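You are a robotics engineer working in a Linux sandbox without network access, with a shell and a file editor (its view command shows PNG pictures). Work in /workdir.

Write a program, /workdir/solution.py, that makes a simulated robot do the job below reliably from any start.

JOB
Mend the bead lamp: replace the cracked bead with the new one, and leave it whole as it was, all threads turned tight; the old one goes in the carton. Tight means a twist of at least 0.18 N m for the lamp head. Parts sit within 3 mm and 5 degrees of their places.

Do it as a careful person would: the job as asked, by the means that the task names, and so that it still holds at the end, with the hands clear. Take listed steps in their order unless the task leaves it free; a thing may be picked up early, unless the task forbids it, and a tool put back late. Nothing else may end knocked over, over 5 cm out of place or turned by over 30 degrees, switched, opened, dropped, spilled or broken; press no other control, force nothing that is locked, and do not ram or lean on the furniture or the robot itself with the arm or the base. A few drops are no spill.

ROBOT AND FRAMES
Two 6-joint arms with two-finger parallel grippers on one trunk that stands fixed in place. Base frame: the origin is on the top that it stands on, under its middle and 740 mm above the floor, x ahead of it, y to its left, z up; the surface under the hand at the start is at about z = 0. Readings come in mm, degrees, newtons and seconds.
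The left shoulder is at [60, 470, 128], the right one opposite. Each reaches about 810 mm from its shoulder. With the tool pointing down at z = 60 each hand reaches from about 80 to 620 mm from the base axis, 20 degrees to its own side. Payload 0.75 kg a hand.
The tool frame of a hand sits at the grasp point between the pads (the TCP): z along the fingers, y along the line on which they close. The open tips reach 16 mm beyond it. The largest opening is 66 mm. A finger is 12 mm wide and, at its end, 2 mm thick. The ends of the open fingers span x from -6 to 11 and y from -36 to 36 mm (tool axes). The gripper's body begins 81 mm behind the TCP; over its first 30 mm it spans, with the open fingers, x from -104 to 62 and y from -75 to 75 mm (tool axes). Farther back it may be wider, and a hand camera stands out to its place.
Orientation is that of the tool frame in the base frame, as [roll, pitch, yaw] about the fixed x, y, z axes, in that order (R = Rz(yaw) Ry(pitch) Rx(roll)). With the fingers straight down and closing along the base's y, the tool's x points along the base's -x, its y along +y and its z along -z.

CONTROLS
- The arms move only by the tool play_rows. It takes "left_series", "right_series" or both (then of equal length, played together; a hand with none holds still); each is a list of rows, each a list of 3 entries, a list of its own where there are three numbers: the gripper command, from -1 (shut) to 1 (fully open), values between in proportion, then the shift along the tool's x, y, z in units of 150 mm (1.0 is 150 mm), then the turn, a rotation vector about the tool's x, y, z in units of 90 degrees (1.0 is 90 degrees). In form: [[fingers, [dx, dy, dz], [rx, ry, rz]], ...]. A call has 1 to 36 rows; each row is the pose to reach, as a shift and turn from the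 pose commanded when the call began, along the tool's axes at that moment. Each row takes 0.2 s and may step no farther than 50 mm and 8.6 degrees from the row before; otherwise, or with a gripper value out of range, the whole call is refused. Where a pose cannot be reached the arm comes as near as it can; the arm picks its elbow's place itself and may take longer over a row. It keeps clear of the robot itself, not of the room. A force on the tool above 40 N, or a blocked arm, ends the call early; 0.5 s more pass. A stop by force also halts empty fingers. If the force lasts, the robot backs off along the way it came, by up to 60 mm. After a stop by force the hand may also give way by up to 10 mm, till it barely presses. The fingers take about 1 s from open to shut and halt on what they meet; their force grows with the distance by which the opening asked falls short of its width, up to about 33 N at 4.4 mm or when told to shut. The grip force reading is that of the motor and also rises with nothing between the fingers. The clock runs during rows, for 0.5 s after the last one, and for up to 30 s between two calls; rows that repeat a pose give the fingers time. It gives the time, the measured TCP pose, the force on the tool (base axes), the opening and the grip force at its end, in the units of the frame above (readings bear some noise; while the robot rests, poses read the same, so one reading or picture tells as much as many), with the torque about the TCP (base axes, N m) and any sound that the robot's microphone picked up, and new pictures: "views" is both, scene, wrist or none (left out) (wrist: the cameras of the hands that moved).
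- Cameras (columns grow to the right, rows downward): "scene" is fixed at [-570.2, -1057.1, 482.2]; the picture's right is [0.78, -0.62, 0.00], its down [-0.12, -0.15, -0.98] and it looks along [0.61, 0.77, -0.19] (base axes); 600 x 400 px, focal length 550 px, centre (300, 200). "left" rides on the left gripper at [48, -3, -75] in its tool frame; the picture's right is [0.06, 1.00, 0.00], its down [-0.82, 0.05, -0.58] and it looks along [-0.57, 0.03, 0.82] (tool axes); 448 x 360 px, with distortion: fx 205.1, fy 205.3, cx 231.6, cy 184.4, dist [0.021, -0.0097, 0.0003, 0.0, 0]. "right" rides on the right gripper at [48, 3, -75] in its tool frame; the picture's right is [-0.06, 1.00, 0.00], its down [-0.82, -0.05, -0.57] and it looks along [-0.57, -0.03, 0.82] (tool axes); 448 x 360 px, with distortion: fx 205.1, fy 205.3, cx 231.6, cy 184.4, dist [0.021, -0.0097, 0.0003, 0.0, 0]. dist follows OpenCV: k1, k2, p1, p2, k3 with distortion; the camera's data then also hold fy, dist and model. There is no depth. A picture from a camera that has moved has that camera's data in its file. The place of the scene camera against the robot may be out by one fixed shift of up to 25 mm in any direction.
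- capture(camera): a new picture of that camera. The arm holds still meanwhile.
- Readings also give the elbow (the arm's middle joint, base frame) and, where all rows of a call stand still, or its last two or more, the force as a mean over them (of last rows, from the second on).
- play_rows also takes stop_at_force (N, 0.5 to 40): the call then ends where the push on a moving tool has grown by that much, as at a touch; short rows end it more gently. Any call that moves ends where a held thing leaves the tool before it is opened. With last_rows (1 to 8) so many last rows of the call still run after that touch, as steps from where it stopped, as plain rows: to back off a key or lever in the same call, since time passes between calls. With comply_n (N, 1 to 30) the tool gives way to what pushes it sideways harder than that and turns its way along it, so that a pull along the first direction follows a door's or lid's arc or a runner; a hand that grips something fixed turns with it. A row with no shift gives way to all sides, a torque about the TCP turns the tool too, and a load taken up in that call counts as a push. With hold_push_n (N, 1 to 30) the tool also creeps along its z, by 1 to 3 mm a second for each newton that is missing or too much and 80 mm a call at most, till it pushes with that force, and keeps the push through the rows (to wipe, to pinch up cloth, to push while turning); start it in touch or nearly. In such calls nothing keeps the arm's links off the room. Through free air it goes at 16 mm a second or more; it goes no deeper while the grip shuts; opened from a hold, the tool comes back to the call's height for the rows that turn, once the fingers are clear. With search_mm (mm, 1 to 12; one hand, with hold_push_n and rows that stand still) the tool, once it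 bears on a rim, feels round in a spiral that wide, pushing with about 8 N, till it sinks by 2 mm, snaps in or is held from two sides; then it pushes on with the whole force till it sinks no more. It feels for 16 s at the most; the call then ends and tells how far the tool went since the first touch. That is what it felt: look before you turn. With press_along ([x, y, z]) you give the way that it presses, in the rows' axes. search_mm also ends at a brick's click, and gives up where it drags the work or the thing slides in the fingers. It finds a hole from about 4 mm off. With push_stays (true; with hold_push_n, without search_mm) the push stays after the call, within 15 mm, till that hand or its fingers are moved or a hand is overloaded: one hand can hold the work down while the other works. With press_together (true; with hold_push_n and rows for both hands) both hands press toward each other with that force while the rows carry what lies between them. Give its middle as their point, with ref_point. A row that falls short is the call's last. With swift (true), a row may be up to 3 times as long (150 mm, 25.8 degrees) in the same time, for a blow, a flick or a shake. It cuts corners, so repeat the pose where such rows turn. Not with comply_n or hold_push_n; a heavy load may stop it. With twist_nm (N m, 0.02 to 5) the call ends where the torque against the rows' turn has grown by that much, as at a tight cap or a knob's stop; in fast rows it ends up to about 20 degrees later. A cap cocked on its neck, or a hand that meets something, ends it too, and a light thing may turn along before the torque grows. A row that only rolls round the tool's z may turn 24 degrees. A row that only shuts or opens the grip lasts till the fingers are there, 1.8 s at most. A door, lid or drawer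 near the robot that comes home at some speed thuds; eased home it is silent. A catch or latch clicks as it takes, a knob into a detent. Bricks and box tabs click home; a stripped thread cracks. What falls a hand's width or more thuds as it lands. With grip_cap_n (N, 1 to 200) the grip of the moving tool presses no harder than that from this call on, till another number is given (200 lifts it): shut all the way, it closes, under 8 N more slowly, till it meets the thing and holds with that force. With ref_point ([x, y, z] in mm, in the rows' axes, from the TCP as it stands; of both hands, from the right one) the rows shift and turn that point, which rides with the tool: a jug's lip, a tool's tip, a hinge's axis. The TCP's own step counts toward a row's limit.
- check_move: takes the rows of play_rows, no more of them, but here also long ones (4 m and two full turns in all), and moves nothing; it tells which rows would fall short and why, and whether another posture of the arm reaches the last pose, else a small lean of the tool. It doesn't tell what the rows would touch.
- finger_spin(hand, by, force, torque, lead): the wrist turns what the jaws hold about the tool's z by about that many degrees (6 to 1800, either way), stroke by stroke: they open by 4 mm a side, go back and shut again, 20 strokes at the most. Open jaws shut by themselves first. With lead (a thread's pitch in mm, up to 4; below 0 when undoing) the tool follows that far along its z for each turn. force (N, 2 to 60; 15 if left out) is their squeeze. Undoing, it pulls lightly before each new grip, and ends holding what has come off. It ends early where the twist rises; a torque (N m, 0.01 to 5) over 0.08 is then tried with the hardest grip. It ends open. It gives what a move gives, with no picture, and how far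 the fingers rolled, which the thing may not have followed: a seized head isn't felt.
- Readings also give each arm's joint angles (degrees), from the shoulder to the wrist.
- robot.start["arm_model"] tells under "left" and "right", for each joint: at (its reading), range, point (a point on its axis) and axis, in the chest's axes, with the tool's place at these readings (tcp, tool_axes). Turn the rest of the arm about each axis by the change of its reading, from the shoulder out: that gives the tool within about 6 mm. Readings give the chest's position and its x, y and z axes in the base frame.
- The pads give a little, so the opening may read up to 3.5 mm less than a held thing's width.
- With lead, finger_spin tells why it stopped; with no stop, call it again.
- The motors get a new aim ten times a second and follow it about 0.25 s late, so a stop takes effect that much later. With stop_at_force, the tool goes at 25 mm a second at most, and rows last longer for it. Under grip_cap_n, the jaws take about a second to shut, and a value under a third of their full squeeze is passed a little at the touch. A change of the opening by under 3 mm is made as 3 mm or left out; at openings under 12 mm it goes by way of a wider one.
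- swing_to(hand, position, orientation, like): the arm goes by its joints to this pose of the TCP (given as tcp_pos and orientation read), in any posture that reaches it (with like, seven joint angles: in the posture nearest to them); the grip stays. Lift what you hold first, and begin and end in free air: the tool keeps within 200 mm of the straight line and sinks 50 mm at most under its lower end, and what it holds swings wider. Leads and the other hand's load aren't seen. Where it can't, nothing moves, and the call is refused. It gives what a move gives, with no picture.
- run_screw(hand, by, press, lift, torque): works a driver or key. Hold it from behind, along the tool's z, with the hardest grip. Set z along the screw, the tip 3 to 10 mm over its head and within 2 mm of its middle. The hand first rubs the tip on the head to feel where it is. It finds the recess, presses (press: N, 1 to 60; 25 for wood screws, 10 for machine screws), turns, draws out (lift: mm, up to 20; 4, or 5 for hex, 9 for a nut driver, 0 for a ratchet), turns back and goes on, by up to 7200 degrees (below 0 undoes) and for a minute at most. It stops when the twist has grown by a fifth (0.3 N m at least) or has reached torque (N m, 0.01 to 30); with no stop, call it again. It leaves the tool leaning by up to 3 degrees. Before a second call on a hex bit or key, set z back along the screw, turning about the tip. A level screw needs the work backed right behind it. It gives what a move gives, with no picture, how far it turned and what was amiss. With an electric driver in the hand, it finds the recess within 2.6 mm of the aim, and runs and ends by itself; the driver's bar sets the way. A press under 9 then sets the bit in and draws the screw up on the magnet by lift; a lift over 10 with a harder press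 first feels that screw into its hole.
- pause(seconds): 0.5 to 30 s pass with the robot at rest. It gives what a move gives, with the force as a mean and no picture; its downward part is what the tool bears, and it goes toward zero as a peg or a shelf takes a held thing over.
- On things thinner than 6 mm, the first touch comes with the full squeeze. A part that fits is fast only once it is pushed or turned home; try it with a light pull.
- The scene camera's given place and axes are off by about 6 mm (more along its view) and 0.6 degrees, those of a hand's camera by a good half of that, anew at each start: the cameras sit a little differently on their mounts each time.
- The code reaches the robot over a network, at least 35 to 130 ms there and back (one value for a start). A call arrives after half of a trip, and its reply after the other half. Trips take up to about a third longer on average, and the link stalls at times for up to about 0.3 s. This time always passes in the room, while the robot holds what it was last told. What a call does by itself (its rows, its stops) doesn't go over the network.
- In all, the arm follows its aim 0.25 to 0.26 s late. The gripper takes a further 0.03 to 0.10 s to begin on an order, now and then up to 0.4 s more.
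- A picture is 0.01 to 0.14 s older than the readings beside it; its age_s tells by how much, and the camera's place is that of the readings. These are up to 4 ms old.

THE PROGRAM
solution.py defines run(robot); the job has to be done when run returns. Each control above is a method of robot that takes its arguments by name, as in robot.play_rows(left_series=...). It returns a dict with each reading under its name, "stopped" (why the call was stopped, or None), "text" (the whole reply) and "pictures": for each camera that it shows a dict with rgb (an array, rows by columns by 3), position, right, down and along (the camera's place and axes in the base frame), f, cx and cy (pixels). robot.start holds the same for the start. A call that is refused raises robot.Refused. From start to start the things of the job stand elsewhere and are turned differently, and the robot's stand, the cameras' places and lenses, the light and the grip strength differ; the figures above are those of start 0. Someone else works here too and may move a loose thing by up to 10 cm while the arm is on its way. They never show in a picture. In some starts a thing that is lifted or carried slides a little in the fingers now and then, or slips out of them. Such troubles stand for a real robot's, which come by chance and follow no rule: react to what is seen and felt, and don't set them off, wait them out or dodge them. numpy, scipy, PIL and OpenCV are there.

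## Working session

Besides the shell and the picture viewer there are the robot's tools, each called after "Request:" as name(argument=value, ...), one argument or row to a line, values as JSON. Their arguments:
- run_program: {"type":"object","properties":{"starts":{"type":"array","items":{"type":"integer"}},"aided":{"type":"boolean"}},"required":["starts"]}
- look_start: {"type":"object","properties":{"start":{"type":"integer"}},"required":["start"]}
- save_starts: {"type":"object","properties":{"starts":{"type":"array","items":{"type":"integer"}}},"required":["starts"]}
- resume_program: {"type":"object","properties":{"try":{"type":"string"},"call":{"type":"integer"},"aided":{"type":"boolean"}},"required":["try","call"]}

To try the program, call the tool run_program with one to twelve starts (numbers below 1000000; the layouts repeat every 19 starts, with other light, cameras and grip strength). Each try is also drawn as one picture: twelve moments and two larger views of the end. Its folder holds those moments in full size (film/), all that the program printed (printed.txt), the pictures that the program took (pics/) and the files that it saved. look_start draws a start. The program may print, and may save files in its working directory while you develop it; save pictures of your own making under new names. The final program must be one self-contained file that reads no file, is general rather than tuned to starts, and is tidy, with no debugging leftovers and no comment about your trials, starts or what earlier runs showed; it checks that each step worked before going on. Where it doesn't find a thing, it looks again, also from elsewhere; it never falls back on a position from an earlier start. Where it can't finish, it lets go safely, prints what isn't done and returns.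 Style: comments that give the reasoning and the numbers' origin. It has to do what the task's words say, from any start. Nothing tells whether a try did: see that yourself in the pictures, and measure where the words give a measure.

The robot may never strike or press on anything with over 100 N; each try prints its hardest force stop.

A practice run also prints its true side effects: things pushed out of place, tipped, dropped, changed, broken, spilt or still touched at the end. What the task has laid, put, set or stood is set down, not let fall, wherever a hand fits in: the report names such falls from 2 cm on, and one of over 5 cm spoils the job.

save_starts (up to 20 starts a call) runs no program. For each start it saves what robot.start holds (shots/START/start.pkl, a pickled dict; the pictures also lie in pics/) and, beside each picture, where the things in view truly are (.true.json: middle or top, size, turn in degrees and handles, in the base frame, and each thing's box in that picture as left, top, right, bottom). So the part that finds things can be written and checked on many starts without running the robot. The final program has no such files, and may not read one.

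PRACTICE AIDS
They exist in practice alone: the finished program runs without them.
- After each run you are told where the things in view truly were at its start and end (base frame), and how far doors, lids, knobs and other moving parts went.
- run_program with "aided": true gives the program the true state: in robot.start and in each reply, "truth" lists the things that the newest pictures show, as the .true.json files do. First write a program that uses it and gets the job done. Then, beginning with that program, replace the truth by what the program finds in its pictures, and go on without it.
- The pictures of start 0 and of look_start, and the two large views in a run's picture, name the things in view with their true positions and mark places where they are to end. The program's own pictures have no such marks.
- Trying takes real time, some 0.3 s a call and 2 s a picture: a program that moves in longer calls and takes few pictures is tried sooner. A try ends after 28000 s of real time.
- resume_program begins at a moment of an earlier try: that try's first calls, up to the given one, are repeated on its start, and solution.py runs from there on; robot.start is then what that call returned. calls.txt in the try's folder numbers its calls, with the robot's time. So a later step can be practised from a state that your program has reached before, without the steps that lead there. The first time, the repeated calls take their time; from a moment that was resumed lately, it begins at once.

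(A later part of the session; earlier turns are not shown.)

```bash
cd /workdir && ls && wc -l src/*.py && cat src/10_geometry.py src/20_arm.py
```

```text
__pycache__
dev
pics
runs
shots
solution.py
src
start0
viz
   76 src/10_geometry.py
  177 src/20_arm.py
   81 src/30_parts.py
  299 src/40_vision.py
  132 src/50_eye.py
  135 src/60_scene.py
  231 src/70_hand.py
  196 src/80_finder.py
  504 src/85_job.py
    4 src/90_run.py
 1835 total
import cv2
import numpy as np
from scipy.spatial.transform import Rotation

# ---------------------------------------------------------------------------
# Geometry. Lengths are in mm, angles in radians, poses are 4 x 4 matrices.
# ---------------------------------------------------------------------------

DEG = np.pi / 180
UP = np.array([0.0, 0.0, 1.0])
norm = np.linalg.norm


def unit(vector):
    return vector / norm(vector)


def rot(vector):
    """Rotation matrix of a rotation vector."""
    return cv2.Rodrigues(np.asarray(vector, float))[0]


def rotvec(matrix):
    return Rotation.from_matrix(matrix[..., :3, :3]).as_rotvec()


def pose(position=(0, 0, 0), rotation=np.eye(3)):
    result = np.eye(4)
    result[:3, :3], result[:3, 3] = rotation, position
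    return result


def inverse(frame):
    return pose(-frame[:3, 3] @ frame[:3, :3], frame[:3, :3].T)


def apply(frame, points):
    return points @ frame[:3, :3].T + frame[:3, 3]


def raised(frame, height):
    return pose(height * UP) @ frame


def bearing(vector):
    return np.arctan2(vector[1], vector[0])


def towards(angle):
    return np.array([np.cos(angle), np.sin(angle), 0.0])


def wrapped(angle):
    return (angle + np.pi) % (2 * np.pi) - np.pi


def angle_between(a, b):
    return np.arctan2(norm(np.cross(a, b)), a @ b)


def swing(a, b):
    """The shortest rotation that takes direction a to direction b."""
    normal = np.cross(a, b)
    if norm(normal) < 1e-9:
        normal = np.cross(a, np.eye(3)[np.argmin(np.abs(a))])
    return rot(unit(normal) * angle_between(a, b))


def hand_axes(heading, lean=0.0):
    """Fingers down and the camera looking towards heading; lean tips the fingers that way."""
    return rot(heading * UP) @ rot([0, -lean, 0]) @ np.diag([-1.0, 1.0, -1.0])


class Trouble(Exception):
    """A step did not work; the text says what was seen or felt."""


# ---------------------------------------------------------------------------
# The arm
# ---------------------------------------------------------------------------

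class Arm:
    """One arm, driven in true joint angles: the readings plus the calibrated offsets."""

    JOINTS = [0, 1, 3, 4, 5, 6]  # the third entry of the readings is not a joint
    # Friction makes each joint stop this far short of its command (commanded minus read
    # angle after a move), so every command leads by as much in the direction of travel.
    PLAY = DEG * np.array([0.15, 0.88, 0.42, 0.15, 0.22, 0.2])
    SAG = DEG * np.array([0.0, -0.55, -0.2, 0.0, 0.15, 0.0])  # the same difference, from gravity
    # Longest row: the limits of 50 mm and 8.6 degrees, less room for that lead.
    ROW_MM, ROW_TURN, MAX_ROWS = 34.0, 6.0 * DEG, 36
    OPENING = 66.0

    def __init__(self, robot, side):
        self.robot, self.side = robot, side
        model = robot.start["arm_model"][side]
        chest = pose(robot.start["chest position"], np.transpose(robot.start["chest axes"]))
        self.zero = DEG * np.array(model["at"])[self.JOINTS]
        self.limits = DEG * np.array(model["range"])[self.JOINTS]
        self.pivots = apply(chest, np.array(model["point"])[self.JOINTS])
        self.axes = np.array([unit(chest[:3, :3] @ model["axis"][i]) for i in self.JOINTS])
        self.shoulder = self.pivots[1]
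        self.tool = chest @ pose(model["tcp"], rot(rotvec(np.transpose(model["tool_axes"]))))
        self.twists = np.zeros((6, 4, 4))
        for twist, axis, pivot in zip(self.twists, self.axes, self.pivots):
            twist[:3, :3], twist[:3, 3] = np.cross(np.eye(3), axis), np.cross(pivot, axis)
        self.offsets = np.zeros(6)
        self.lead = np.zeros(6)
        self.fingers = 1.0
        self.take_readings(robot.start)

    def chain(self, q):
        """Tool pose, joint axes and joint pivots for joint angles of shape (..., 6)."""
        frame, axes, pivots = np.eye(4), [], []
        for k, twist in enumerate(self.twists):
            angle = (q[..., k] - self.zero[k])[..., None, None]
            frame = frame @ (np.eye(4) + np.sin(angle) * twist + (1 - np.cos(angle)) * (twist @ twist))
            axes.append(frame[..., :3, :3] @ self.axes[k])
            pivots.append(frame[..., :3, :3] @ self.pivots[k] + frame[..., :3, 3])
        return frame @ self.tool, np.stack(axes, -2), np.stack(pivots, -2)

    def linearise(self, q, goal):
        """Jacobian and pose error; turns count at a lever of 200 mm, the hand's length."""
        tool, axes, pivots = self.chain(q)
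        shifts = np.cross(axes, tool[..., None, :3, 3] - pivots)
        turn = rotvec(goal[..., :3, :3] @ np.swapaxes(tool[..., :3, :3], -1, -2))
        error = np.concatenate([goal[..., :3, 3] - tool[..., :3, 3], 200 * turn], -1)
        return np.concatenate([shifts, 200 * axes], -1), error

    def solve(self, goals, seed=None):
        """Joint angles for an array of tool poses, and which of them are within reach."""
        goals = np.array(goals)
        q = np.tile(DEG * np.array([0, 0, 90, 0, 80, 0]) if seed is None else seed, (len(goals), 1))
        if seed is None:
            out = (goals[:, :3, 3] - 200 * goals[:, :3, 2] - self.shoulder).T
            q[:, 0] = self.axes[0, 2] * bearing(out)
            rest = np.swapaxes(self.chain(q)[0][:, :3, :3], 1, 2) @ goals[:, :3, :3]
            q[:, 5] = (self.axes[5] @ self.tool[:3, 2]) * np.arctan2(-rest[:, 0, 1], rest[:, 1, 1])
        for _ in range(40):
            columns, error = self.linearise(q, goals)
            if np.abs(error).max() < 0.01:
                break
            normal = columns @ np.swapaxes(columns, 1, 2) + 25 * np.eye(6)
            step = np.linalg.solve(normal, columns @ error[..., None])[..., 0]
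            q = q + step / np.maximum(1, np.abs(step).max(1, keepdims=True) / 0.3)
        if seed is None:
            q = wrapped(q)
        return q, (np.abs(error).max(1) < 0.1) & self.allowed(q)

    def allowed(self, q):
        """Inside the joint ranges, and away from the straight wrist and the straight elbow."""
        inside = np.all((q > self.limits[:, 0] + 3 * DEG) & (q < self.limits[:, 1] - 3 * DEG), -1)
        return inside & (q[..., 4] > 12 * DEG) & (q[..., 2] > 20 * DEG)

    def take_readings(self, reply):
        """The joint readings are rounded to 0.1 degree; the tool's reading refines them."""
        side = self.side
        turn = Rotation.from_euler("xyz", reply[side + "_orientation"], degrees=True)
        q = DEG * np.array(reply[side + "_joint angles"])[self.JOINTS]
        columns, error = self.linearise(q, pose(reply[side + "_tcp_pos"], turn.as_matrix()))
        self.read = q + np.linalg.solve(columns @ columns.T + 100 ** 2 * np.eye(6), columns @ error)
        self.width = reply[side + "_width"]
        self.force = np.array(reply[side + "_wrist_force"])
        self.torque = np.array(reply[side + "_wrist_torque"])
        self.stopped = reply.get("stopped") or ""

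    @property
    def q(self):
        return self.read + self.offsets

    @property
    def pose(self):
        return self.chain(self.q)[0]

    def play(self, rows, **options):
        """Play rows of (shift, turn) in the tool's axes; tells whether they ran to the end."""
        series = [[self.fingers, [float(x) / 150 for x in shift], [float(x) / (90 * DEG) for x in turn]]
                  for shift, turn in rows]
        before = self.read
        self.take_readings(self.robot.play_rows(**{self.side + "_series": series}, **options))
        if self.stopped:  # a stop puts the command back to where the tool is
            self.lead = np.zeros(6)
        elif self.fingers > -1:  # with nothing held, a joint moves only towards its command
            travel = self.read - before
            self.lead = np.where(np.abs(travel) > 0.15 * DEG, self.PLAY * np.sign(travel), self.lead)
        return not self.stopped

    def still(self, rows=1, **options):
        return self.play([(np.zeros(3), np.zeros(3))] * rows, **options)

    def set_opening(self, width, **options):
        self.fingers = float(np.clip(2 * width / self.OPENING - 1, -1, 1))
        self.still(**options)

    def follow(self, path, **options):
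        """Go through true joint angles, one row each; tells whether the end was reached."""
        for first in range(0, len(path), self.MAX_ROWS):
            before = self.read
            at, command = before, before + self.lead
            origin = inverse(self.chain(command + self.SAG)[0])
            rows = []
            for q in path[first:first + self.MAX_ROWS] - self.offsets:
                moves = np.abs(q - at) > 0.06 * DEG
                command = np.where(moves, q + self.PLAY * np.sign(q - at), command)
                at = np.where(moves, q, at)
                row = origin @ self.chain(command + self.SAG)[0]
                rows.append((row[:3, 3], rotvec(row)))
            if not self.play(rows, **options):
                return False
            # A joint that has moved trails by its play, whatever the load on it.
            moved = np.abs(self.read - before) > 0.15 * DEG
            self.lead = np.where(moved, command - at, np.clip(command - self.read, -self.PLAY, self.PLAY))
        return True

    def paced(self, way, pace=1.0):
        """Rows along a finely sampled way, eased at both ends so that nothing overshoots."""
        tools = self.chain(way)[0]
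        shifts = norm(np.diff(tools[:, :3, 3], axis=0), axis=1) / self.ROW_MM
        turns = norm(rotvec(tools[1:, :3, :3] @ np.swapaxes(tools[:-1, :3, :3], 1, 2)), axis=1) / self.ROW_TURN
        length = np.r_[0, np.cumsum(np.maximum(shifts, turns) / pace + 1e-9)]
        steps = [0.25]
        while sum(steps) < length[-1]:
            count = len(steps) + 1
            steps = [min(1.0, 0.4 * (k + 1), 0.25 * (count - k)) for k in range(count)]
        marks = np.cumsum(steps) * length[-1] / sum(steps)
        return np.stack([np.interp(marks, length, way[:, k]) for k in range(6)], 1)

    def line(self, goal, q=None):
        """Joint angles along the straight line from q to a tool pose; None if out of reach."""
        q = self.q if q is None else q
        start = self.chain(q)[0]
        shift, turn = goal[:3, 3] - start[:3, 3], rotvec(goal[:3, :3] @ start[:3, :3].T)
        count = 2 + int(max(norm(shift) / 12, norm(turn) / (6 * DEG)))
        way, reached = self.solve([pose(start[:3, 3] + s * shift, rot(s * turn) @ start[:3, :3])
                                   for s in np.linspace(0, 1, count)], q)
        return way if reached[-1] and np.abs(np.diff(way, axis=0)).max() < 20 * DEG else None

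    def straight(self, goal, pace=1.0, **options):
        way = self.line(goal)
        if way is None:
            raise Trouble("the hand cannot reach where it has to go")
        return self.follow(self.paced(way, pace), **options)

    def settle(self, goal, within=1.0):
        """Correct the last millimetres by the readings, in free air.

        Joints that stick and slip leave about 1 mm. Height matters less: it is found by touch.
        """
        for _ in range(3):
            error = self.pose[:3, 3] - goal[:3, 3]
            tilt = angle_between(self.pose[:3, 2], goal[:3, 2])
            if (norm(error[:2]) < within and abs(error[2]) < 3 and tilt < DEG) or not self.straight(goal):
                break
```

```bash
cd /workdir && cat src/30_parts.py src/40_vision.py
```

```text
# ---------------------------------------------------------------------------
# The lamp's parts, as convex solids of revolution. Sizes are measured from pictures of them.
# ---------------------------------------------------------------------------

class Piece:
    """A solid of one colour, turned about z from a profile of (radius, height) corners."""

    def __init__(self, colour, profile):
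        self.colour, self.profile = colour, np.array(profile, float)
        radius, height = self.profile[:, :1], self.profile[:, 1:]
        around = np.linspace(0, 2 * np.pi, 72, endpoint=False)
        self.points = np.stack([radius * np.cos(around), radius * np.sin(around), height + 0 * around],
                               -1).reshape(-1, 3)
        self.radius, self.low, self.high = radius.max(), height.min(), height.max()

    def lifted(self, height):
        return Piece(self.colour, self.profile + [0, height])


def arc(radius, height, first, last, middle=0.0):
    """Profile along an ellipse between two latitudes (degrees)."""
    return [(radius * np.cos(a), middle + height * np.sin(a)) for a in DEG * np.linspace(first, last, 13)]


def mirrored(profile):
    return [(r, -z) for r, z in profile] + list(profile)


class Part:
    """A loose part. Its frame sits at mid-height, z along its hole."""

    def __init__(self, name, pieces, half, seat, grip, width, tilts=()):
        self.name, self.pieces = name, pieces
        self.half = half  # half its height
        self.seat = seat  # height of its middle on the lamp
        self.grip = grip  # height of the TCP above its middle
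        self.width = width  # what the fingers read when they hold it
        self.tilts = tilts  # at which it may rest when it has fallen over, in degrees
        self.reversible = len(pieces) == 1  # the beads are the same either way up
        self.radius = max(piece.radius for piece in pieces)
        self.points = np.vstack([piece.points[::3] for piece in pieces])
        self.points[:, 2] = np.clip(self.points[:, 2], -half, half)

    def resting_height(self, rotation):
        """Height of its middle over what it rests on, when it is turned so."""
        return -np.min(self.points @ rotation[2, :3])


ROD_TOP, ROD_RADIUS, DRUM_TOP = 170.0, 5.0, 60.0
FOOT = [Piece("stone", [(69.8, 0), (69.8, 27), (67, 30)]),
        Piece("brass", [(23.5, 30), (26.7, 33), (26.7, 57), (23.5, DRUM_TOP)])]
BEAD_PIECES = [Piece("teal", arc(26.65, 26.65, -59.7, 59.7))]

# The beads are gripped above their middles, so that the fingers stay clear of the part below,
# and the palm clear of the rod's top.
OLD_BEAD = Part("cracked bead", BEAD_PIECES, half=23, seat=83, grip=14, width=52)
NEW_BEAD = Part("new bead", BEAD_PIECES, half=23, seat=83, grip=11, width=52)
DISC = Part("disc", [Piece("pink", mirrored([(28, 5.1), (24.7, 9)]))],
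            half=9, seat=115, grip=11, width=53, tilts=(90,))
SPINDLE = Part("spindle", [Piece("blue", mirrored([(25, 4), (13.8, 17)]))],
               half=17, seat=141, grip=6, width=47, tilts=(50, 90))
HEAD = Part("lamp head", [Piece("white", [(20, -12.5), (20, 16.5), (17.8, 18.5)]),
                          Piece("brass", [(20, -28.5), (20, -12.5)]),
                          Piece("brass", [(9.7, 18.5), (9.7, 27), (8, 28.5)])],
            half=28.5, seat=186.5, grip=2, width=39, tilts=(90,))
SHADE = Part("shade", [Piece("orange", arc(83, 46.3, 0, 78, middle=-37.1)),
                       Piece("brass", [(17, 6.8), (17, 11.7)]),
                       Piece("brass", [(10.8, 11.7), (10.8, 32.2), (8, 35.3)]),
                       Piece("cap", [(8, 35.31)])],
             half=36, seat=208, grip=33, width=21)


def lamp_pieces(stack):
    """The foot with these parts on it, in a frame on the table under the rod."""
    pieces = FOOT + [piece.lifted(part.seat) for part in stack for piece in part.pieces]
    top = max(piece.high for piece in pieces)
    if top < ROD_TOP:
        pieces.append(Piece("brass", [(ROD_RADIUS, top), (ROD_RADIUS, ROD_TOP)]))
    return pieces


# ---------------------------------------------------------------------------
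# Seeing with the hand camera
# ---------------------------------------------------------------------------

# Hue (middle and half-width, degrees), range of saturation and range of brightness, read from
# pictures whose colour cast has been taken out.
COLOURS = {
    "table": (122, 33, 0.10, 0.32, 0.12, 2.0),
    "teal": (183, 22, 0.35, 2.0, 0.12, 2.0),
    "blue": (230, 25, 0.35, 2.0, 0.10, 2.0),
    "pink": (335, 30, 0.14, 2.0, 0.25, 2.0),
    "orange": (22, 15, 0.30, 2.0, 0.62, 2.0),
    "brass": (45, 14, 0.50, 2.0, 0.12, 2.0),
    "cap": (45, 14, 0.50, 2.0, 0.12, 2.0),
    "card": (35, 10, 0.25, 0.72, 0.35, 2.0),
    "white": (0, 200, -1.0, 0.13, 0.45, 2.0),
    "paper": (40, 45, -1.0, 0.30, 0.35, 2.0),
    "cream": (67, 42, 0.05, 0.45, 0.45, 2.0),
    "stone": (0, 85, -1.0, 0.35, -1.0, 0.75),
    "finger": (0, 200, -1.0, 0.13, -1.0, 0.5),
}
TABLE_TINT = np.array([0.81, 1.0, 0.845], np.float32)  # the table's red, green and blue under neutral light


def soft(value, low, high, edge):
    return np.clip(0.5 + np.minimum(value - low, high - value) / edge, 0, 1)


def sample(image, pixels):
    return cv2.remap(image, pixels.astype(np.float32), None, cv2.INTER_LINEAR, borderMode=cv2.BORDER_REPLICATE)


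def paint(image, polygon, value):
    cv2.fillConvexPoly(image, np.round(np.clip(polygon, -5000, 5000) * 16).astype(np.int32), value, shift=4)


class View:
    """One picture, freed of distortion and colour cast, and the arm's readings with it."""

    def __init__(self, picture, eye):
        self.eye, self.read, self.width = eye, eye.arm.read, eye.arm.width
        self.focal = np.array([picture["f"], picture["fy"]])
        self.centre = np.array([picture["cx"], picture["cy"]])
        self.shape = picture["rgb"].shape[:2]
        lens = np.array([[picture["f"], 0, picture["cx"]], [0, picture["fy"], picture["cy"]], [0, 0, 1]])
        source = cv2.initUndistortRectifyMap(lens, np.array(picture["dist"]), None, lens, self.shape[::-1],
                                             cv2.CV_32FC2)[0]
        rgb = cv2.remap(picture["rgb"].astype(np.float32) / 255, source, None, cv2.INTER_CUBIC,
                        borderMode=cv2.BORDER_REPLICATE)
        self.rgb = cv2.GaussianBlur(np.clip(rgb, 0, 1), (0, 0), 0.6)
        self.hsv = cv2.cvtColor(self.rgb * eye.gains(self.rgb), cv2.COLOR_RGB2HSV)
        self.maps = {}
        self.place()

    def place(self):
        """Where the hand and the camera were, by the newest calibration."""
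        arm = self.eye.arm
        self.tool = arm.chain(self.read + arm.offsets)[0]
        self.camera = self.tool @ self.eye.mount
        self.fingers = np.zeros(self.shape, np.uint8)
        for side in (1, -1):
            for corners in FINGER_SHADOW:
                outline = self.pixels(apply(self.tool, (corners + [0, self.width / 2, 0]) * [1, side, 1]))
                paint(self.fingers, cv2.convexHull(outline.astype(np.float32))[:, 0], 1)
        self.fingers = cv2.dilate(self.fingers, np.ones((7, 7), np.uint8))

    def colour(self, name):
        """How well each pixel has this colour, from 0 to 1."""
        if name not in self.maps:
            middle, spread, pale, vivid, dark, bright = COLOURS[name]
            hue, saturation, value = cv2.split(self.hsv)
            self.maps[name] = (soft((hue - middle + 180) % 360 - 180, -spread, spread, 8)
                               * soft(saturation, pale, vivid, 0.06) * soft(value, dark, bright, 0.1))
        return self.maps[name]

    def pixels(self, points):
        local = apply(inverse(self.camera), points)
        return local[..., :2] / np.maximum(local[..., 2:], 8.0) * self.focal + self.centre

    def depth(self, points):
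        return (points - self.camera[:3, 3]) @ self.camera[:3, 2]

    def ray(self, pixels):
        flat = (np.asarray(pixels) - self.centre) / self.focal
        return np.concatenate([flat, np.ones_like(flat[..., :1])], -1) @ self.camera[:3, :3].T

    def on_level(self, pixels, height):
        """Where the rays through these pixels meet a level plane (far away if they never do)."""
        rays, origin = self.ray(pixels), self.camera[:3, 3]
        return origin + rays * (height - origin[2]) / np.minimum(rays[..., 2:], -1e-3)

    def shows(self, points):
        """Which points are inside the picture and not behind a finger."""
        pixels = self.pixels(points)
        inside = np.all((pixels > 5) & (pixels < np.array(self.shape[::-1]) - 6), -1) & (self.depth(points) > 15)
        between = np.abs(apply(inverse(self.tool), points)[..., 1]) < self.width / 2 + 3
        return inside & (between | (self.lookup(self.fingers, pixels) == 0))

    def silhouette(self, things):
        """Mask of what these (pieces, pose) hide, with a rim of 4 pixels."""
        mask = np.zeros(self.shape, np.uint8)
        for pieces, frame in things:
            for piece in pieces:
                if self.depth(frame[:3, 3]) > 20:
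                    paint(mask, Outline(self, piece, frame).polygon, 1)
        return cv2.dilate(mask, np.ones((9, 9), np.uint8))

    def lookup(self, image, pixels):
        x, y = np.moveaxis(np.clip(np.round(pixels), 0, np.array(self.shape[::-1]) - 1).astype(int), -1, 0)
        return image[y, x]

    def across(self, image, pixels, normals, steps):
        """Values of an image along each normal, averaged over three neighbouring lines."""
        line = pixels[:, None] + steps[:, None] * normals[:, None]
        sideways = (normals[:, ::-1] * [1, -1])[:, None]
        return sum(sample(image, line + k * sideways) for k in (-0.8, 0, 0.8)) / 3

    def edges(self, pixels, normals, inner, outer, reach):
        """How far along each normal the inner colour gives way to the outer one; nan if it doesn't."""
        steps = np.arange(-reach - 3, reach + 3.1, 0.5)
        inside = self.across(self.colour(inner) - self.colour(outer), pixels, normals, steps)
        change = (inside[:, :-12] + inside[:, 2:-10] - inside[:, 10:-2] - inside[:, 12:]) / 2
        rgb = self.across(self.rgb, pixels, normals, steps)
        slope = norm(rgb[:, 7:-5] - rgb[:, 5:-7], axis=2)
        steps = steps[6:-6]
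        # The change of colour picks the edge; the steepest slope places it within the pixel.
        merit = np.clip(change + 0.15, 0, 0.8) * slope / (slope + 0.15) * np.exp(-0.4 * (steps / reach) ** 2)
        merit[:, 1:-1] *= (slope[:, 1:-1] >= slope[:, :-2]) & (slope[:, 1:-1] >= slope[:, 2:])
        best, rows = 1 + merit[:, 1:-1].argmax(1), np.arange(len(pixels))
        before, peak, after = (slope[rows, best + k] for k in (-1, 0, 1))
        offsets = steps[best] + 0.25 * (before - after) / np.minimum(before - 2 * peak + after, -1e-6)
        return np.where((merit[rows, best] > 0.03) & (peak > 0.025), offsets, np.nan)


# Two convex lumps that cover what one finger hides (tool axes, y from its inner face).
FINGER_SHADOW = [np.array([(7.3, 0, 16.5), (7.3, 2, 16.5), (-2.5, 0, 16.5), (17, 12, -20), (-18, 0, -52), (-18, 40, -52)]),
                 np.array([(17, 12, -20), (20, 70, -22), (-18, 0, -58), (-18, 70, -58), (20, 20, -58)], float)]


class Outline:
    """The silhouette of one piece at a pose, as a polygon and as points every 3 pixels."""

    def __init__(self, view, piece, frame):
        self.piece = piece
        points = apply(frame, piece.points)
        pixels = view.pixels(points)
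        hull = cv2.convexHull(pixels.astype(np.float32), returnPoints=False)[:, 0]
        self.polygon = pixels[hull]
        sides = np.roll(self.polygon, -1, 0) - self.polygon
        length = norm(sides, axis=1) + 1e-9
        total = np.r_[0, np.cumsum(length)]
        count = int(np.clip(total[-1] / 3, 16, 160))
        marks = (np.arange(count) + 0.5) * total[-1] / count
        side = np.searchsorted(total, marks) - 1
        share = ((marks - total[side]) / length[side])[:, None]
        self.points = (1 - share) * points[hull[side]] + share * points[np.roll(hull, -1)[side]]
        self.pixels = view.pixels(self.points)
        self.normals = (sides / length[:, None])[side, ::-1] * [1, -1]
        # Of two pieces on one axis, the one nearer the camera's height hides the other.
        height = apply(inverse(frame), view.camera[:3, 3])[2]
        self.distance = max(piece.low - height, height - piece.high, 0)


class Sighting:
    """The pose of a body of revolution that best explains a picture's edges.

    guess is its pose so far, doubt how far that may be off: (sideways, along its axis, tilt).
    cover lists the (pieces, pose) of things in front of it, and mark is a point of the body
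    with the pixel at which it has been seen.
    """

    def __init__(self, view, pieces, guess, doubt, cover=(), mark=None):
        self.view, self.pieces, self.pose = view, pieces, guess
        self.hidden = view.silhouette(cover)
        self.information, self.match, self.count = np.zeros((5, 5)), 0.0, 0
        prior = np.diag(np.array(doubt, float)[[0, 0, 1, 2, 2]] ** -2)
        scale = view.focal[0] / max(view.depth(guess[:3, 3]), 60)
        reach = int(np.clip(2.5 * doubt[0] * scale, 4, 24))
        change = np.zeros(5)
        for reach in [r for r in (24, 18, 13, 9, 6, 4, 4) if r <= reach] + [3, 2, 2]:
            points, normals, targets, self.count = self.gather(reach)
            if len(points) < 12:
                self.match = 0.0
                return
            found = len(points)
            if mark:  # it counts as eight edge points each way
                points = np.vstack([points, [mark[0]] * 16])
                normals = np.vstack([normals, np.tile(np.eye(2), (8, 1))])
                targets = np.vstack([targets, [mark[1]] * 16])
            for _ in range(3):
                misfit, jacobian = self.misfit(points, normals, targets)
                # Neighbouring edge points err together, so each counts as if it were 1 px off or more.
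                spread = max(reach / 4, 0.5)
                weights = 1 / (1 + (misfit / spread) ** 2) ** 2 / (2 * spread) ** 2
                weights[found:] = 1 / (2 * spread) ** 2
                self.information = jacobian.T @ (jacobian * weights[:, None])
                step = -np.linalg.solve(self.information + prior, jacobian.T @ (weights * misfit) + prior @ change)
                change += step
                self.pose = self.pose @ pose(step[:3], rot([step[3], step[4], 0]))
            self.match = np.sum(np.abs(misfit[:found]) < max(1, 0.6 * scale)) / self.count
        self.covariance = np.linalg.inv(self.information + prior)

    def gather(self, reach):
        """Edge points found near the visible outlines, and how many were looked for."""
        view = self.view
        outlines = sorted((Outline(view, piece, self.pose) for piece in self.pieces), key=lambda o: -o.distance)
        self.labels = np.zeros(view.shape, np.uint8)
        for label, outline in enumerate(outlines, 1):
            paint(self.labels, outline.polygon, label)
        self.colours = ["table"] + [outline.piece.colour for outline in outlines]
        found, count = [np.zeros((0, 7))], 0
        for label, outline in enumerate(outlines, 1):
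            pixels, normals = outline.pixels, outline.normals
            behind = view.lookup(self.labels, pixels + 2.5 * normals)
            visible = (view.shows(outline.points) & (view.lookup(self.hidden, pixels) == 0) & (behind < label)
                       & (view.lookup(self.labels, pixels - 2.5 * normals) == label))
            for other in np.unique(behind[visible]):
                if self.colours[other] != self.colours[label]:
                    chosen = visible & (behind == other)
                    offsets = view.edges(pixels[chosen], normals[chosen], self.colours[label], self.colours[other],
                                         reach)
                    found.append(np.c_[apply(inverse(self.pose), outline.points[chosen]), normals[chosen],
                                       pixels[chosen] + offsets[:, None] * normals[chosen]][~np.isnan(offsets)])
                    count += chosen.sum()
        found = np.vstack(found)
        return found[:, :3], found[:, 3:5], found[:, 5:], count

    def misfit(self, points, normals, targets):
        """Distances (pixels) from the found edges, and how they change with the pose."""
        view = self.view
        frame = inverse(view.camera) @ self.pose
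        local = apply(frame, points)
        depth = np.maximum(local[:, 2:], 8.0)
        flat, scaled = local[:, :2] / depth, normals * view.focal
        slope = (np.c_[scaled, -np.sum(scaled * flat, 1)] / depth) @ frame[:3, :3]
        return (np.sum((flat * view.focal + view.centre - targets) * normals, 1),
                np.c_[slope, np.cross(points, slope)[:, :2]])



# Turns of up to a right angle, 3 degrees apart: the ways a hole can lie against the line of sight.
FACINGS = np.array([rot(DEG * np.array([x, y, 0])) for x in range(-90, 91, 3) for y in range(-90, 91, 3)
                    if np.hypot(x, y) <= 90])
MOUTH_DEPTH = 1.0  # the dark bore, 5.4 mm in radius, begins this far down a chamfer


def mouth_scores(view, part, centre, frames):
    """For each turn of a bead, how far the picture speaks for (or against) a dark mouth there."""
    value = np.ascontiguousarray(view.hsv[..., 2])

    def brightness(radius):
        ring = Piece(None, [(radius, part.half - MOUTH_DEPTH)]).points[::6]
        return np.sort(sample(value, view.pixels(centre + ring @ np.swapaxes(frames, 1, 2))), axis=1)
    # Shade and glints change one side of a ring only. A mouth is 30 to 80 percent darker than its rim.
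    contrast = 1 - brightness(3.6).mean(1) / (brightness(9.5)[:, 2] + 0.02)
    sight = view.camera[:3, 3] - centre
    return (contrast - 0.15) * np.clip(4 * (frames[:, :, 2] @ sight - part.half) / norm(sight), 0, 1)


def flat_scores(view, part, centre, holes):
    """For each way of a round bead's hole, how well its outline with the flats lies on edges."""
    sight = view.camera[:3, 3] - centre
    slant = np.arcsin(part.radius / norm(sight))
    outward = Piece(None, [(np.cos(slant), np.sin(slant))]).points @ swing(UP, sight).T
    rays = part.radius * outward - sight
    # Where a flat cuts into the ball's outline, the outline lies this angle behind the ball's own.
    out, along = np.abs(holes @ outward.T), np.abs(holes @ rays.T) / norm(rays, axis=1)
    behind = np.arccos(part.half / np.maximum(part.radius * np.hypot(out, along), part.half)) - np.arctan2(along, out)
    outline = centre + part.radius * np.cos(np.maximum(behind, 0))[..., None] * outward
    slope = np.sqrt(sum(cv2.Scharr(view.rgb, -1, *way, scale=1 / 16) ** 2 for way in ((1, 0), (0, 1))).sum(2))
    return sample(slope / (slope + 0.06), view.pixels(outline)).mean(1)


def sight_part(view, part, guess, doubt):
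    """A sighting of a loose part. The round outlines of bead and spindle leave the axis nearly free."""
    sighting = Sighting(view, part.pieces, guess, doubt)
    centre, ball = sighting.pose[:3, 3], part.pieces is BEAD_PIECES
    if not (ball or part is SPINDLE) or sighting.match < 0.2 or view.depth(centre) < 2 * part.radius:
        return sighting
    frames = swing(UP, view.camera[:3, 3] - centre) @ FACINGS
    holes = frames[:, :, 2]
    mouths = mouth_scores(view, part, centre, frames)
    scores = mouths + 2 * flat_scores(view, part, centre, holes) if ball else mouths
    best = scores.argmax()
    hole = (np.maximum(0, scores - scores[best] + 0.08) * (holes @ holes[best] > 0.96)) @ holes
    guess = pose(centre, swing(UP, hole))
    if mouths[best] > 0.15:
        mouth = (part.half - MOUTH_DEPTH) * UP
        return Sighting(view, part.pieces, guess, (2, 2, 10 * DEG), mark=(mouth, view.pixels(apply(guess, mouth))))
    return Sighting(view, part.pieces, guess, (2, 2, 1 * DEG)) if ball else sighting


def cracked(sighting):
    """Whether a bead seen from close by shows the cream lines of a crack; they cover 2 to 4 percent of it."""
    view = sighting.view
    face = np.zeros(view.shape, np.uint8)
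    paint(face, Outline(view, Piece(None, arc(22, 22, -80, 80)), sighting.pose).polygon, 1)
    return np.sum(view.colour("cream") * face) > 0.007 * face.sum()
```

```bash
cd /workdir && cat src/50_eye.py src/60_scene.py
```

```text
class Wedge:
    """The last 30 mm of one open finger as the hand camera sees it, in tool axes."""

    colour, low, high = "finger", -13.5, 16.5
    CORNERS = np.array([(7.3, 0, high), (7.3, 2, high), (-2.5, 0, high), (14.8, 9.8, low), (-9.4, 0.9, low)])

    def __init__(self, side, width):
        self.points = (self.CORNERS + [0, width / 2, 0]) * [1, side, 1]


def blob_guesses(view, main, height):
    """Upright poses at this height at which one piece of a body would explain a patch of its colour."""
    middle = (main.low + main.high) / 2 * UP
    mask = ((view.colour(main.colour) - view.colour("table") > 0.5) & (view.fingers == 0)).astype(np.uint8)
    _, _, boxes, centroids = cv2.connectedComponentsWithStats(cv2.morphologyEx(mask, cv2.MORPH_OPEN, np.ones((3, 3))))
    for area, centroid in sorted(zip(boxes[1:, 4], centroids[1:].tolist()), reverse=True)[:8]:
        aim = np.array(centroid)
        for _ in range(3):
            # The patch may be cut by the picture's border or a finger, so compare like with like.
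            guess = pose(view.on_level(aim, height + middle[2]) - middle)
            drawn = np.zeros(view.shape, np.uint8)
            paint(drawn, Outline(view, main, guess).polygon, 1)
            moments = cv2.moments(drawn * (view.fingers == 0), True)
            if moments["m00"] < 100:
                break
            aim += centroid - np.array([moments["m10"], moments["m01"]]) / moments["m00"]
        else:
            if 0.3 < area / moments["m00"] < 1.8:
                yield guess


def best_of(sightings):
    return max(sightings, key=lambda sighting: sighting.match, default=None)


class Eye:
    """The hand camera. It calibrates itself and the arm from the things it sees.

    The readings come from the motors and miss the true pose by up to 6 degrees. Constant joint
    offsets and a shift of the camera on its mount explain that to about a millimetre. Every
    sighting of an upright thing on the table, or of the fingertips, tells about them.
    """

    # Spread of the unknowns, from the robot's data: joints, the mount's shift and its turn.
    DOUBT = np.r_[DEG * np.array([0.5, 2, 2, 3, 3, 3]), 4, 4, 10, DEG * np.array([0.4, 0.4, 0.4])]
    JOINT_SCATTER = 0.15 * DEG  # what constant offsets leave unexplained, at each joint

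    def __init__(self, robot, arm):
        self.robot, self.arm = robot, arm
        picture = robot.start["pictures"][arm.side]
        axes = np.transpose([picture["right"], picture["down"], picture["along"]])
        self.stated_mount = inverse(arm.pose) @ pose(picture["position"], rot(rotvec(axes)))
        self.mount = self.stated_mount
        self.balance = None
        self.records = []  # joint readings, pose seen from the camera, its covariance, stand
        self.stands = []  # places where a thing has stood untouched through some sightings
        self.errors = np.zeros(12)

    def gains(self, rgb):
        """White balance, from the first picture that shows enough of the green table."""
        if self.balance is None:
            hue, saturation, value = cv2.split(cv2.cvtColor(rgb, cv2.COLOR_RGB2HSV))
            table = (np.abs(hue - 130) < 50) & (saturation > 0.1) & (saturation < 0.4) & (value > 0.2) & (value < 0.95)
            if table.mean() < 0.1:
                return np.ones(3, np.float32)
            tint = np.median(rgb[table], axis=0)
            self.balance = TABLE_TINT * tint[1] / tint
        return self.balance

    def look(self):
        return View(self.robot.capture(camera=self.arm.side)["pictures"][self.arm.side], self)

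    def see_fingertips(self, view):
        """Measure where the camera sits against the fingers; tells whether they were made out."""
        view.fingers[:] = 0
        sighting = Sighting(view, [Wedge(side, view.width) for side in (1, -1)], view.tool, (5, 8, 0.3 * DEG))
        found = sighting.match > 0.53  # a third of the outline is the wedge's cut, which shows no edge
        if found:
            self.learn(sighting, None)
        view.place()
        return found

    def new_stand(self, position):
        self.stands.append(np.array(position, float))
        return len(self.stands) - 1

    def learn(self, sighting, stand):
        """Add a sighting of an upright thing at a stand (None: the fingertips) and calibrate anew."""
        loose = np.diag(np.array([100, 100, 100, 0.5, 0.5]) ** -2.0)
        floor = np.diag(np.array([0.2, 0.2, 0.4, 0.1 * DEG, 0.1 * DEG]) ** 2)  # errors of the shapes
        self.records.append((sighting.view.read, inverse(sighting.view.camera) @ sighting.pose,
                             np.linalg.inv(sighting.information + loose) + floor, stand))
        if self.calibrate()[-1] > 80 and stand is not None:  # far beyond chance: the thing was moved
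            self.records[-1] = self.records[-1][:3] + (self.new_stand(sighting.pose[:3, 3] * [1, 1, 0]),)
            self.calibrate()

    def misfits(self, unknowns):
        mount = self.stated_mount @ pose(unknowns[6:9], rot(unknowns[9:12]))
        tools = self.arm.chain(np.array([record[0] for record in self.records]) + unknowns[:6])[0]
        rows = []
        for tool, (_, seen, _, stand) in zip(tools, self.records):
            body = tool if stand is None else pose([*unknowns[12 + 2 * stand:14 + 2 * stand], self.stands[stand][2]])
            error = inverse(tool @ mount @ seen) @ body
            rows.append([*error[:3, 3], -error[1, 2], error[0, 2]])
        return np.array(rows)

    def calibrate(self):
        """Least squares over all sightings; gives each one's squared misfit in units of its spread."""
        unknowns = np.r_[self.errors, np.ravel([stand[:2] for stand in self.stands])]
        prior = np.r_[self.DOUBT ** -2, np.full(len(unknowns) - 12, 1e-6)]
        for round_ in range(5):
            misfits = self.misfits(unknowns)
            jacobians = np.stack([(self.misfits(unknowns + 1e-4 * step) - misfits) / 1e-4
                                  for step in np.eye(len(unknowns))], -1)
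            normal, gradient = np.diag(prior), np.r_[prior[:12] * unknowns[:12], 0 * prior[12:]]
            surprises = []
            for misfit, jacobian, record in zip(misfits, jacobians, self.records):
                joints = jacobian[:, :6] * self.JOINT_SCATTER
                weight = np.linalg.inv(record[2] + joints @ joints.T)
                surprises.append(misfit @ weight @ misfit)
                if round_ > 1:  # a sighting that disagrees with the rest counts for less
                    weight /= 1 + surprises[-1] / 15
                normal = normal + jacobian.T @ weight @ jacobian
                gradient = gradient + jacobian.T @ weight @ misfit
            unknowns -= np.linalg.solve(normal, gradient)
        self.covariance = np.linalg.inv(normal)
        self.errors, self.arm.offsets = unknowns[:12], unknowns[:6]
        self.mount = self.stated_mount @ pose(unknowns[6:9], rot(unknowns[9:12]))
        for stand, place in zip(self.stands, unknowns[12:].reshape(-1, 2)):
            stand[:2] = place
        return surprises


# ---------------------------------------------------------------------------
# What stands where on the table
# ---------------------------------------------------------------------------

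class Scene:
    """The things on the table: where they are, what room is left, what the hand must avoid."""

    CELL = 4.0  # of the maps drawn from above
    CARTON, CARTON_RIM, CARTON_FLOOR = 65.0, 28.0, 4.0  # half its side, and two heights
    LEAFLET, LEAFLET_TOP, LEAFLET_LEAN = 210.0, 265.0, 27 * DEG  # half its width; it leans back

    def __init__(self, arm):
        self.base = arm.shoulder * [1, 1, 0]
        self.cells = np.stack(np.meshgrid(np.arange(-200, 800, self.CELL), np.arange(-500, 1200, self.CELL), [0.0],
                                          indexing="ij"), -1)[:, :, 0]
        self.bare = np.zeros(self.cells.shape[:2], np.uint8)  # where the table itself has been seen
        self.lamp = self.carton = self.leaflet = None  # poses on the table
        self.stack = [OLD_BEAD, DISC, SPINDLE, HEAD, SHADE]  # on the lamp, from the bottom up
        self.loose = {}  # part: its pose

    def seat(self, part):
        return raised(self.lamp, part.seat)

    def things(self):
        lamp = [] if self.lamp is None else [(lamp_pieces(self.stack), self.lamp)]
        return lamp + [(part.pieces, frame) for part, frame in self.loose.items()]

    def evidence(self, views, colour, height, cover=()):
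        """Maps from above at one height: this colour against the table's, and what was in sight."""
        total, count = np.zeros((2,) + self.bare.shape, np.float32)
        for view in views:
            points = self.cells + height * UP
            pixels = view.pixels(points)
            seen = view.shows(points) & (view.lookup(view.silhouette(self.things() + list(cover)), pixels) == 0)
            total += seen * view.lookup(view.colour(colour) - view.colour("table"), pixels)
            count += seen
        return total / np.maximum(count, 1), np.minimum(count, 1)

    def note_bare_table(self, view):
        self.bare |= view.shows(self.cells) & (view.lookup(view.colour("table"), view.pixels(self.cells)) > 0.5)

    def match(self, evidence, seen, regions, turns):
        """Best pose of a template, how well the maps agree with it, and how much of it was seen.

        regions(x, y) gives the masks of where the colour should be and where the table should be.
        """
        steps = np.arange(-64, 65) * self.CELL
        offsets = np.stack(np.meshgrid(steps, steps, [0.0], indexing="ij"), -1)[:, :, 0]
        best = (-np.inf, None, None, None)
        for turn in turns:
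            local = offsets @ rot(turn * UP)
            inside, around = regions(local[..., 0], local[..., 1])
            kernel = (inside / inside.sum() - around / around.sum()).astype(np.float32) / 2
            score = cv2.filter2D(evidence, -1, kernel, borderType=cv2.BORDER_CONSTANT)
            cell = np.unravel_index(score.argmax(), score.shape)
            if score[cell] > best[0]:
                best = (score[cell], cell, turn, kernel)
        score, cell, turn, kernel = best
        share = cv2.filter2D(seen, -1, np.abs(kernel), borderType=cv2.BORDER_CONSTANT)[cell]
        return pose(self.cells[cell], rot(turn * UP)), score / max(share, 0.01), share

    def see_leaflet(self, views):
        """The leaflet's lower edge: paper behind it, table before it and beyond both ends."""
        def regions(x, y):
            paper = (x > 0) & (x < 24) & (np.abs(y) < self.LEAFLET)
            return paper, (x > -16) & (x < 24) & (np.abs(y) < self.LEAFLET + 40) & ~paper
        frame, agreement, share = self.match(*self.evidence(views, "paper", 0), regions, np.arange(-45, 46, 1.5) * DEG)
        if agreement > 0.5 and share > 0.6:
            self.leaflet = frame
        return self.leaflet is not None

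    def see_carton(self, views, cover=()):
        """The carton: card just inside a 130 mm square and table round it. The board is 20 mm smaller."""
        def regions(x, y):
            size = np.maximum(np.abs(x), np.abs(y)) - self.CARTON
            return (size < -1) & (size > -9), (size > 8) & (size < 20)
        evidence, seen = self.evidence(views, "card", 0.8 * self.CARTON_RIM, cover)
        if self.carton is not None:  # things are moved by 100 mm at most
            near = norm(self.cells - self.carton[:3, 3], axis=-1) < 260
            evidence, seen = evidence * near, seen * near
        frame, agreement, share = self.match(evidence, seen, regions, np.arange(0, 90, 5) * DEG)
        found = agreement > 0.72 and share > (0.85 if self.carton is None else 0.55)
        if found:
            self.carton = frame
        return found

    def in_carton(self, point):
        return np.abs(apply(inverse(self.carton), point)[:2]).max() < self.CARTON - 15

    def covered(self, part):
        """Whether the shade has fallen over a loose part, or too near it for the fingers."""
        return (part is not SHADE and SHADE in self.loose and part in self.loose
                and norm((self.loose[SHADE] - self.loose[part])[:2, 3]) < SHADE.radius + part.radius + 15)

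    def vacant(self, place, part):
        """How far a place is from the things among which a part cannot be; the shade can cover the others."""
        return self.distance(place, ignore=list(self.loose) if part is SHADE else [part])

    def distance(self, points, ignore=()):
        """How far points are from everything but the table (a lower bound, negative inside)."""
        height = points[..., 2]
        # The robot's own pole and the arm's foot, then the lamp and the loose parts, as posts.
        posts = [(np.zeros(3), 45, 60), (np.zeros(3), 22, 900), (self.base, 100, 22), (self.base, 60, 170)]
        if self.lamp is not None and "lamp" not in ignore:
            posts += [(self.lamp[:3, 3], max(piece.radius, 10), piece.high) for piece in lamp_pieces(self.stack)]
        for part, frame in self.loose.items():
            for piece in part.pieces * (part not in ignore):
                corners = apply(frame, piece.points)
                posts.append((frame[:3, 3], norm((corners - frame[:3, 3])[:, :2], axis=1).max(), corners[:, 2].max()))
        gaps = [np.maximum(np.hypot(points[..., 0] - at[0], points[..., 1] - at[1]) - radius, height - top)
                for at, radius, top in posts]
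        if self.carton is not None:
            size = np.abs(apply(inverse(self.carton), points)[..., :2]).max(-1)
            gaps.append(np.maximum(np.abs(size - self.CARTON + 1.5) - 1.5, height - self.CARTON_RIM))
        if self.leaflet is not None:
            behind, along, _ = np.moveaxis(apply(inverse(self.leaflet), points), -1, 0)
            face = height * np.sin(self.LEAFLET_LEAN) - behind * np.cos(self.LEAFLET_LEAN)
            gaps.append(np.max([face, np.abs(along) - self.LEAFLET, height - self.LEAFLET_TOP], axis=0))
        return np.min(gaps, axis=0)

    def free_spots(self, part, near):
        """Places on bare table with room for a part and the fingers round it, the nearest first."""
        bare = cv2.morphologyEx(self.bare, cv2.MORPH_CLOSE, np.ones((3, 3)))
        room = cv2.distanceTransform(bare, cv2.DIST_L2, 5)[::5, ::5] * self.CELL
        cells = self.cells[::5, ::5]
        reach = norm(cells - self.base, axis=-1)
        # Between these distances from the shoulder the hand can both stand upright and lean.
        cells = cells[(room > part.radius + 35) & (reach > 170 + part.radius) & (reach < 430)]
        cells = cells[self.distance(cells) > part.radius + 65]
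        return cells[np.argsort(norm(cells - near * [1, 1, 0], axis=1))]

    def rule_out(self, point, radius):
        self.bare[norm(self.cells - point * [1, 1, 0], axis=-1) < radius] = 0
```

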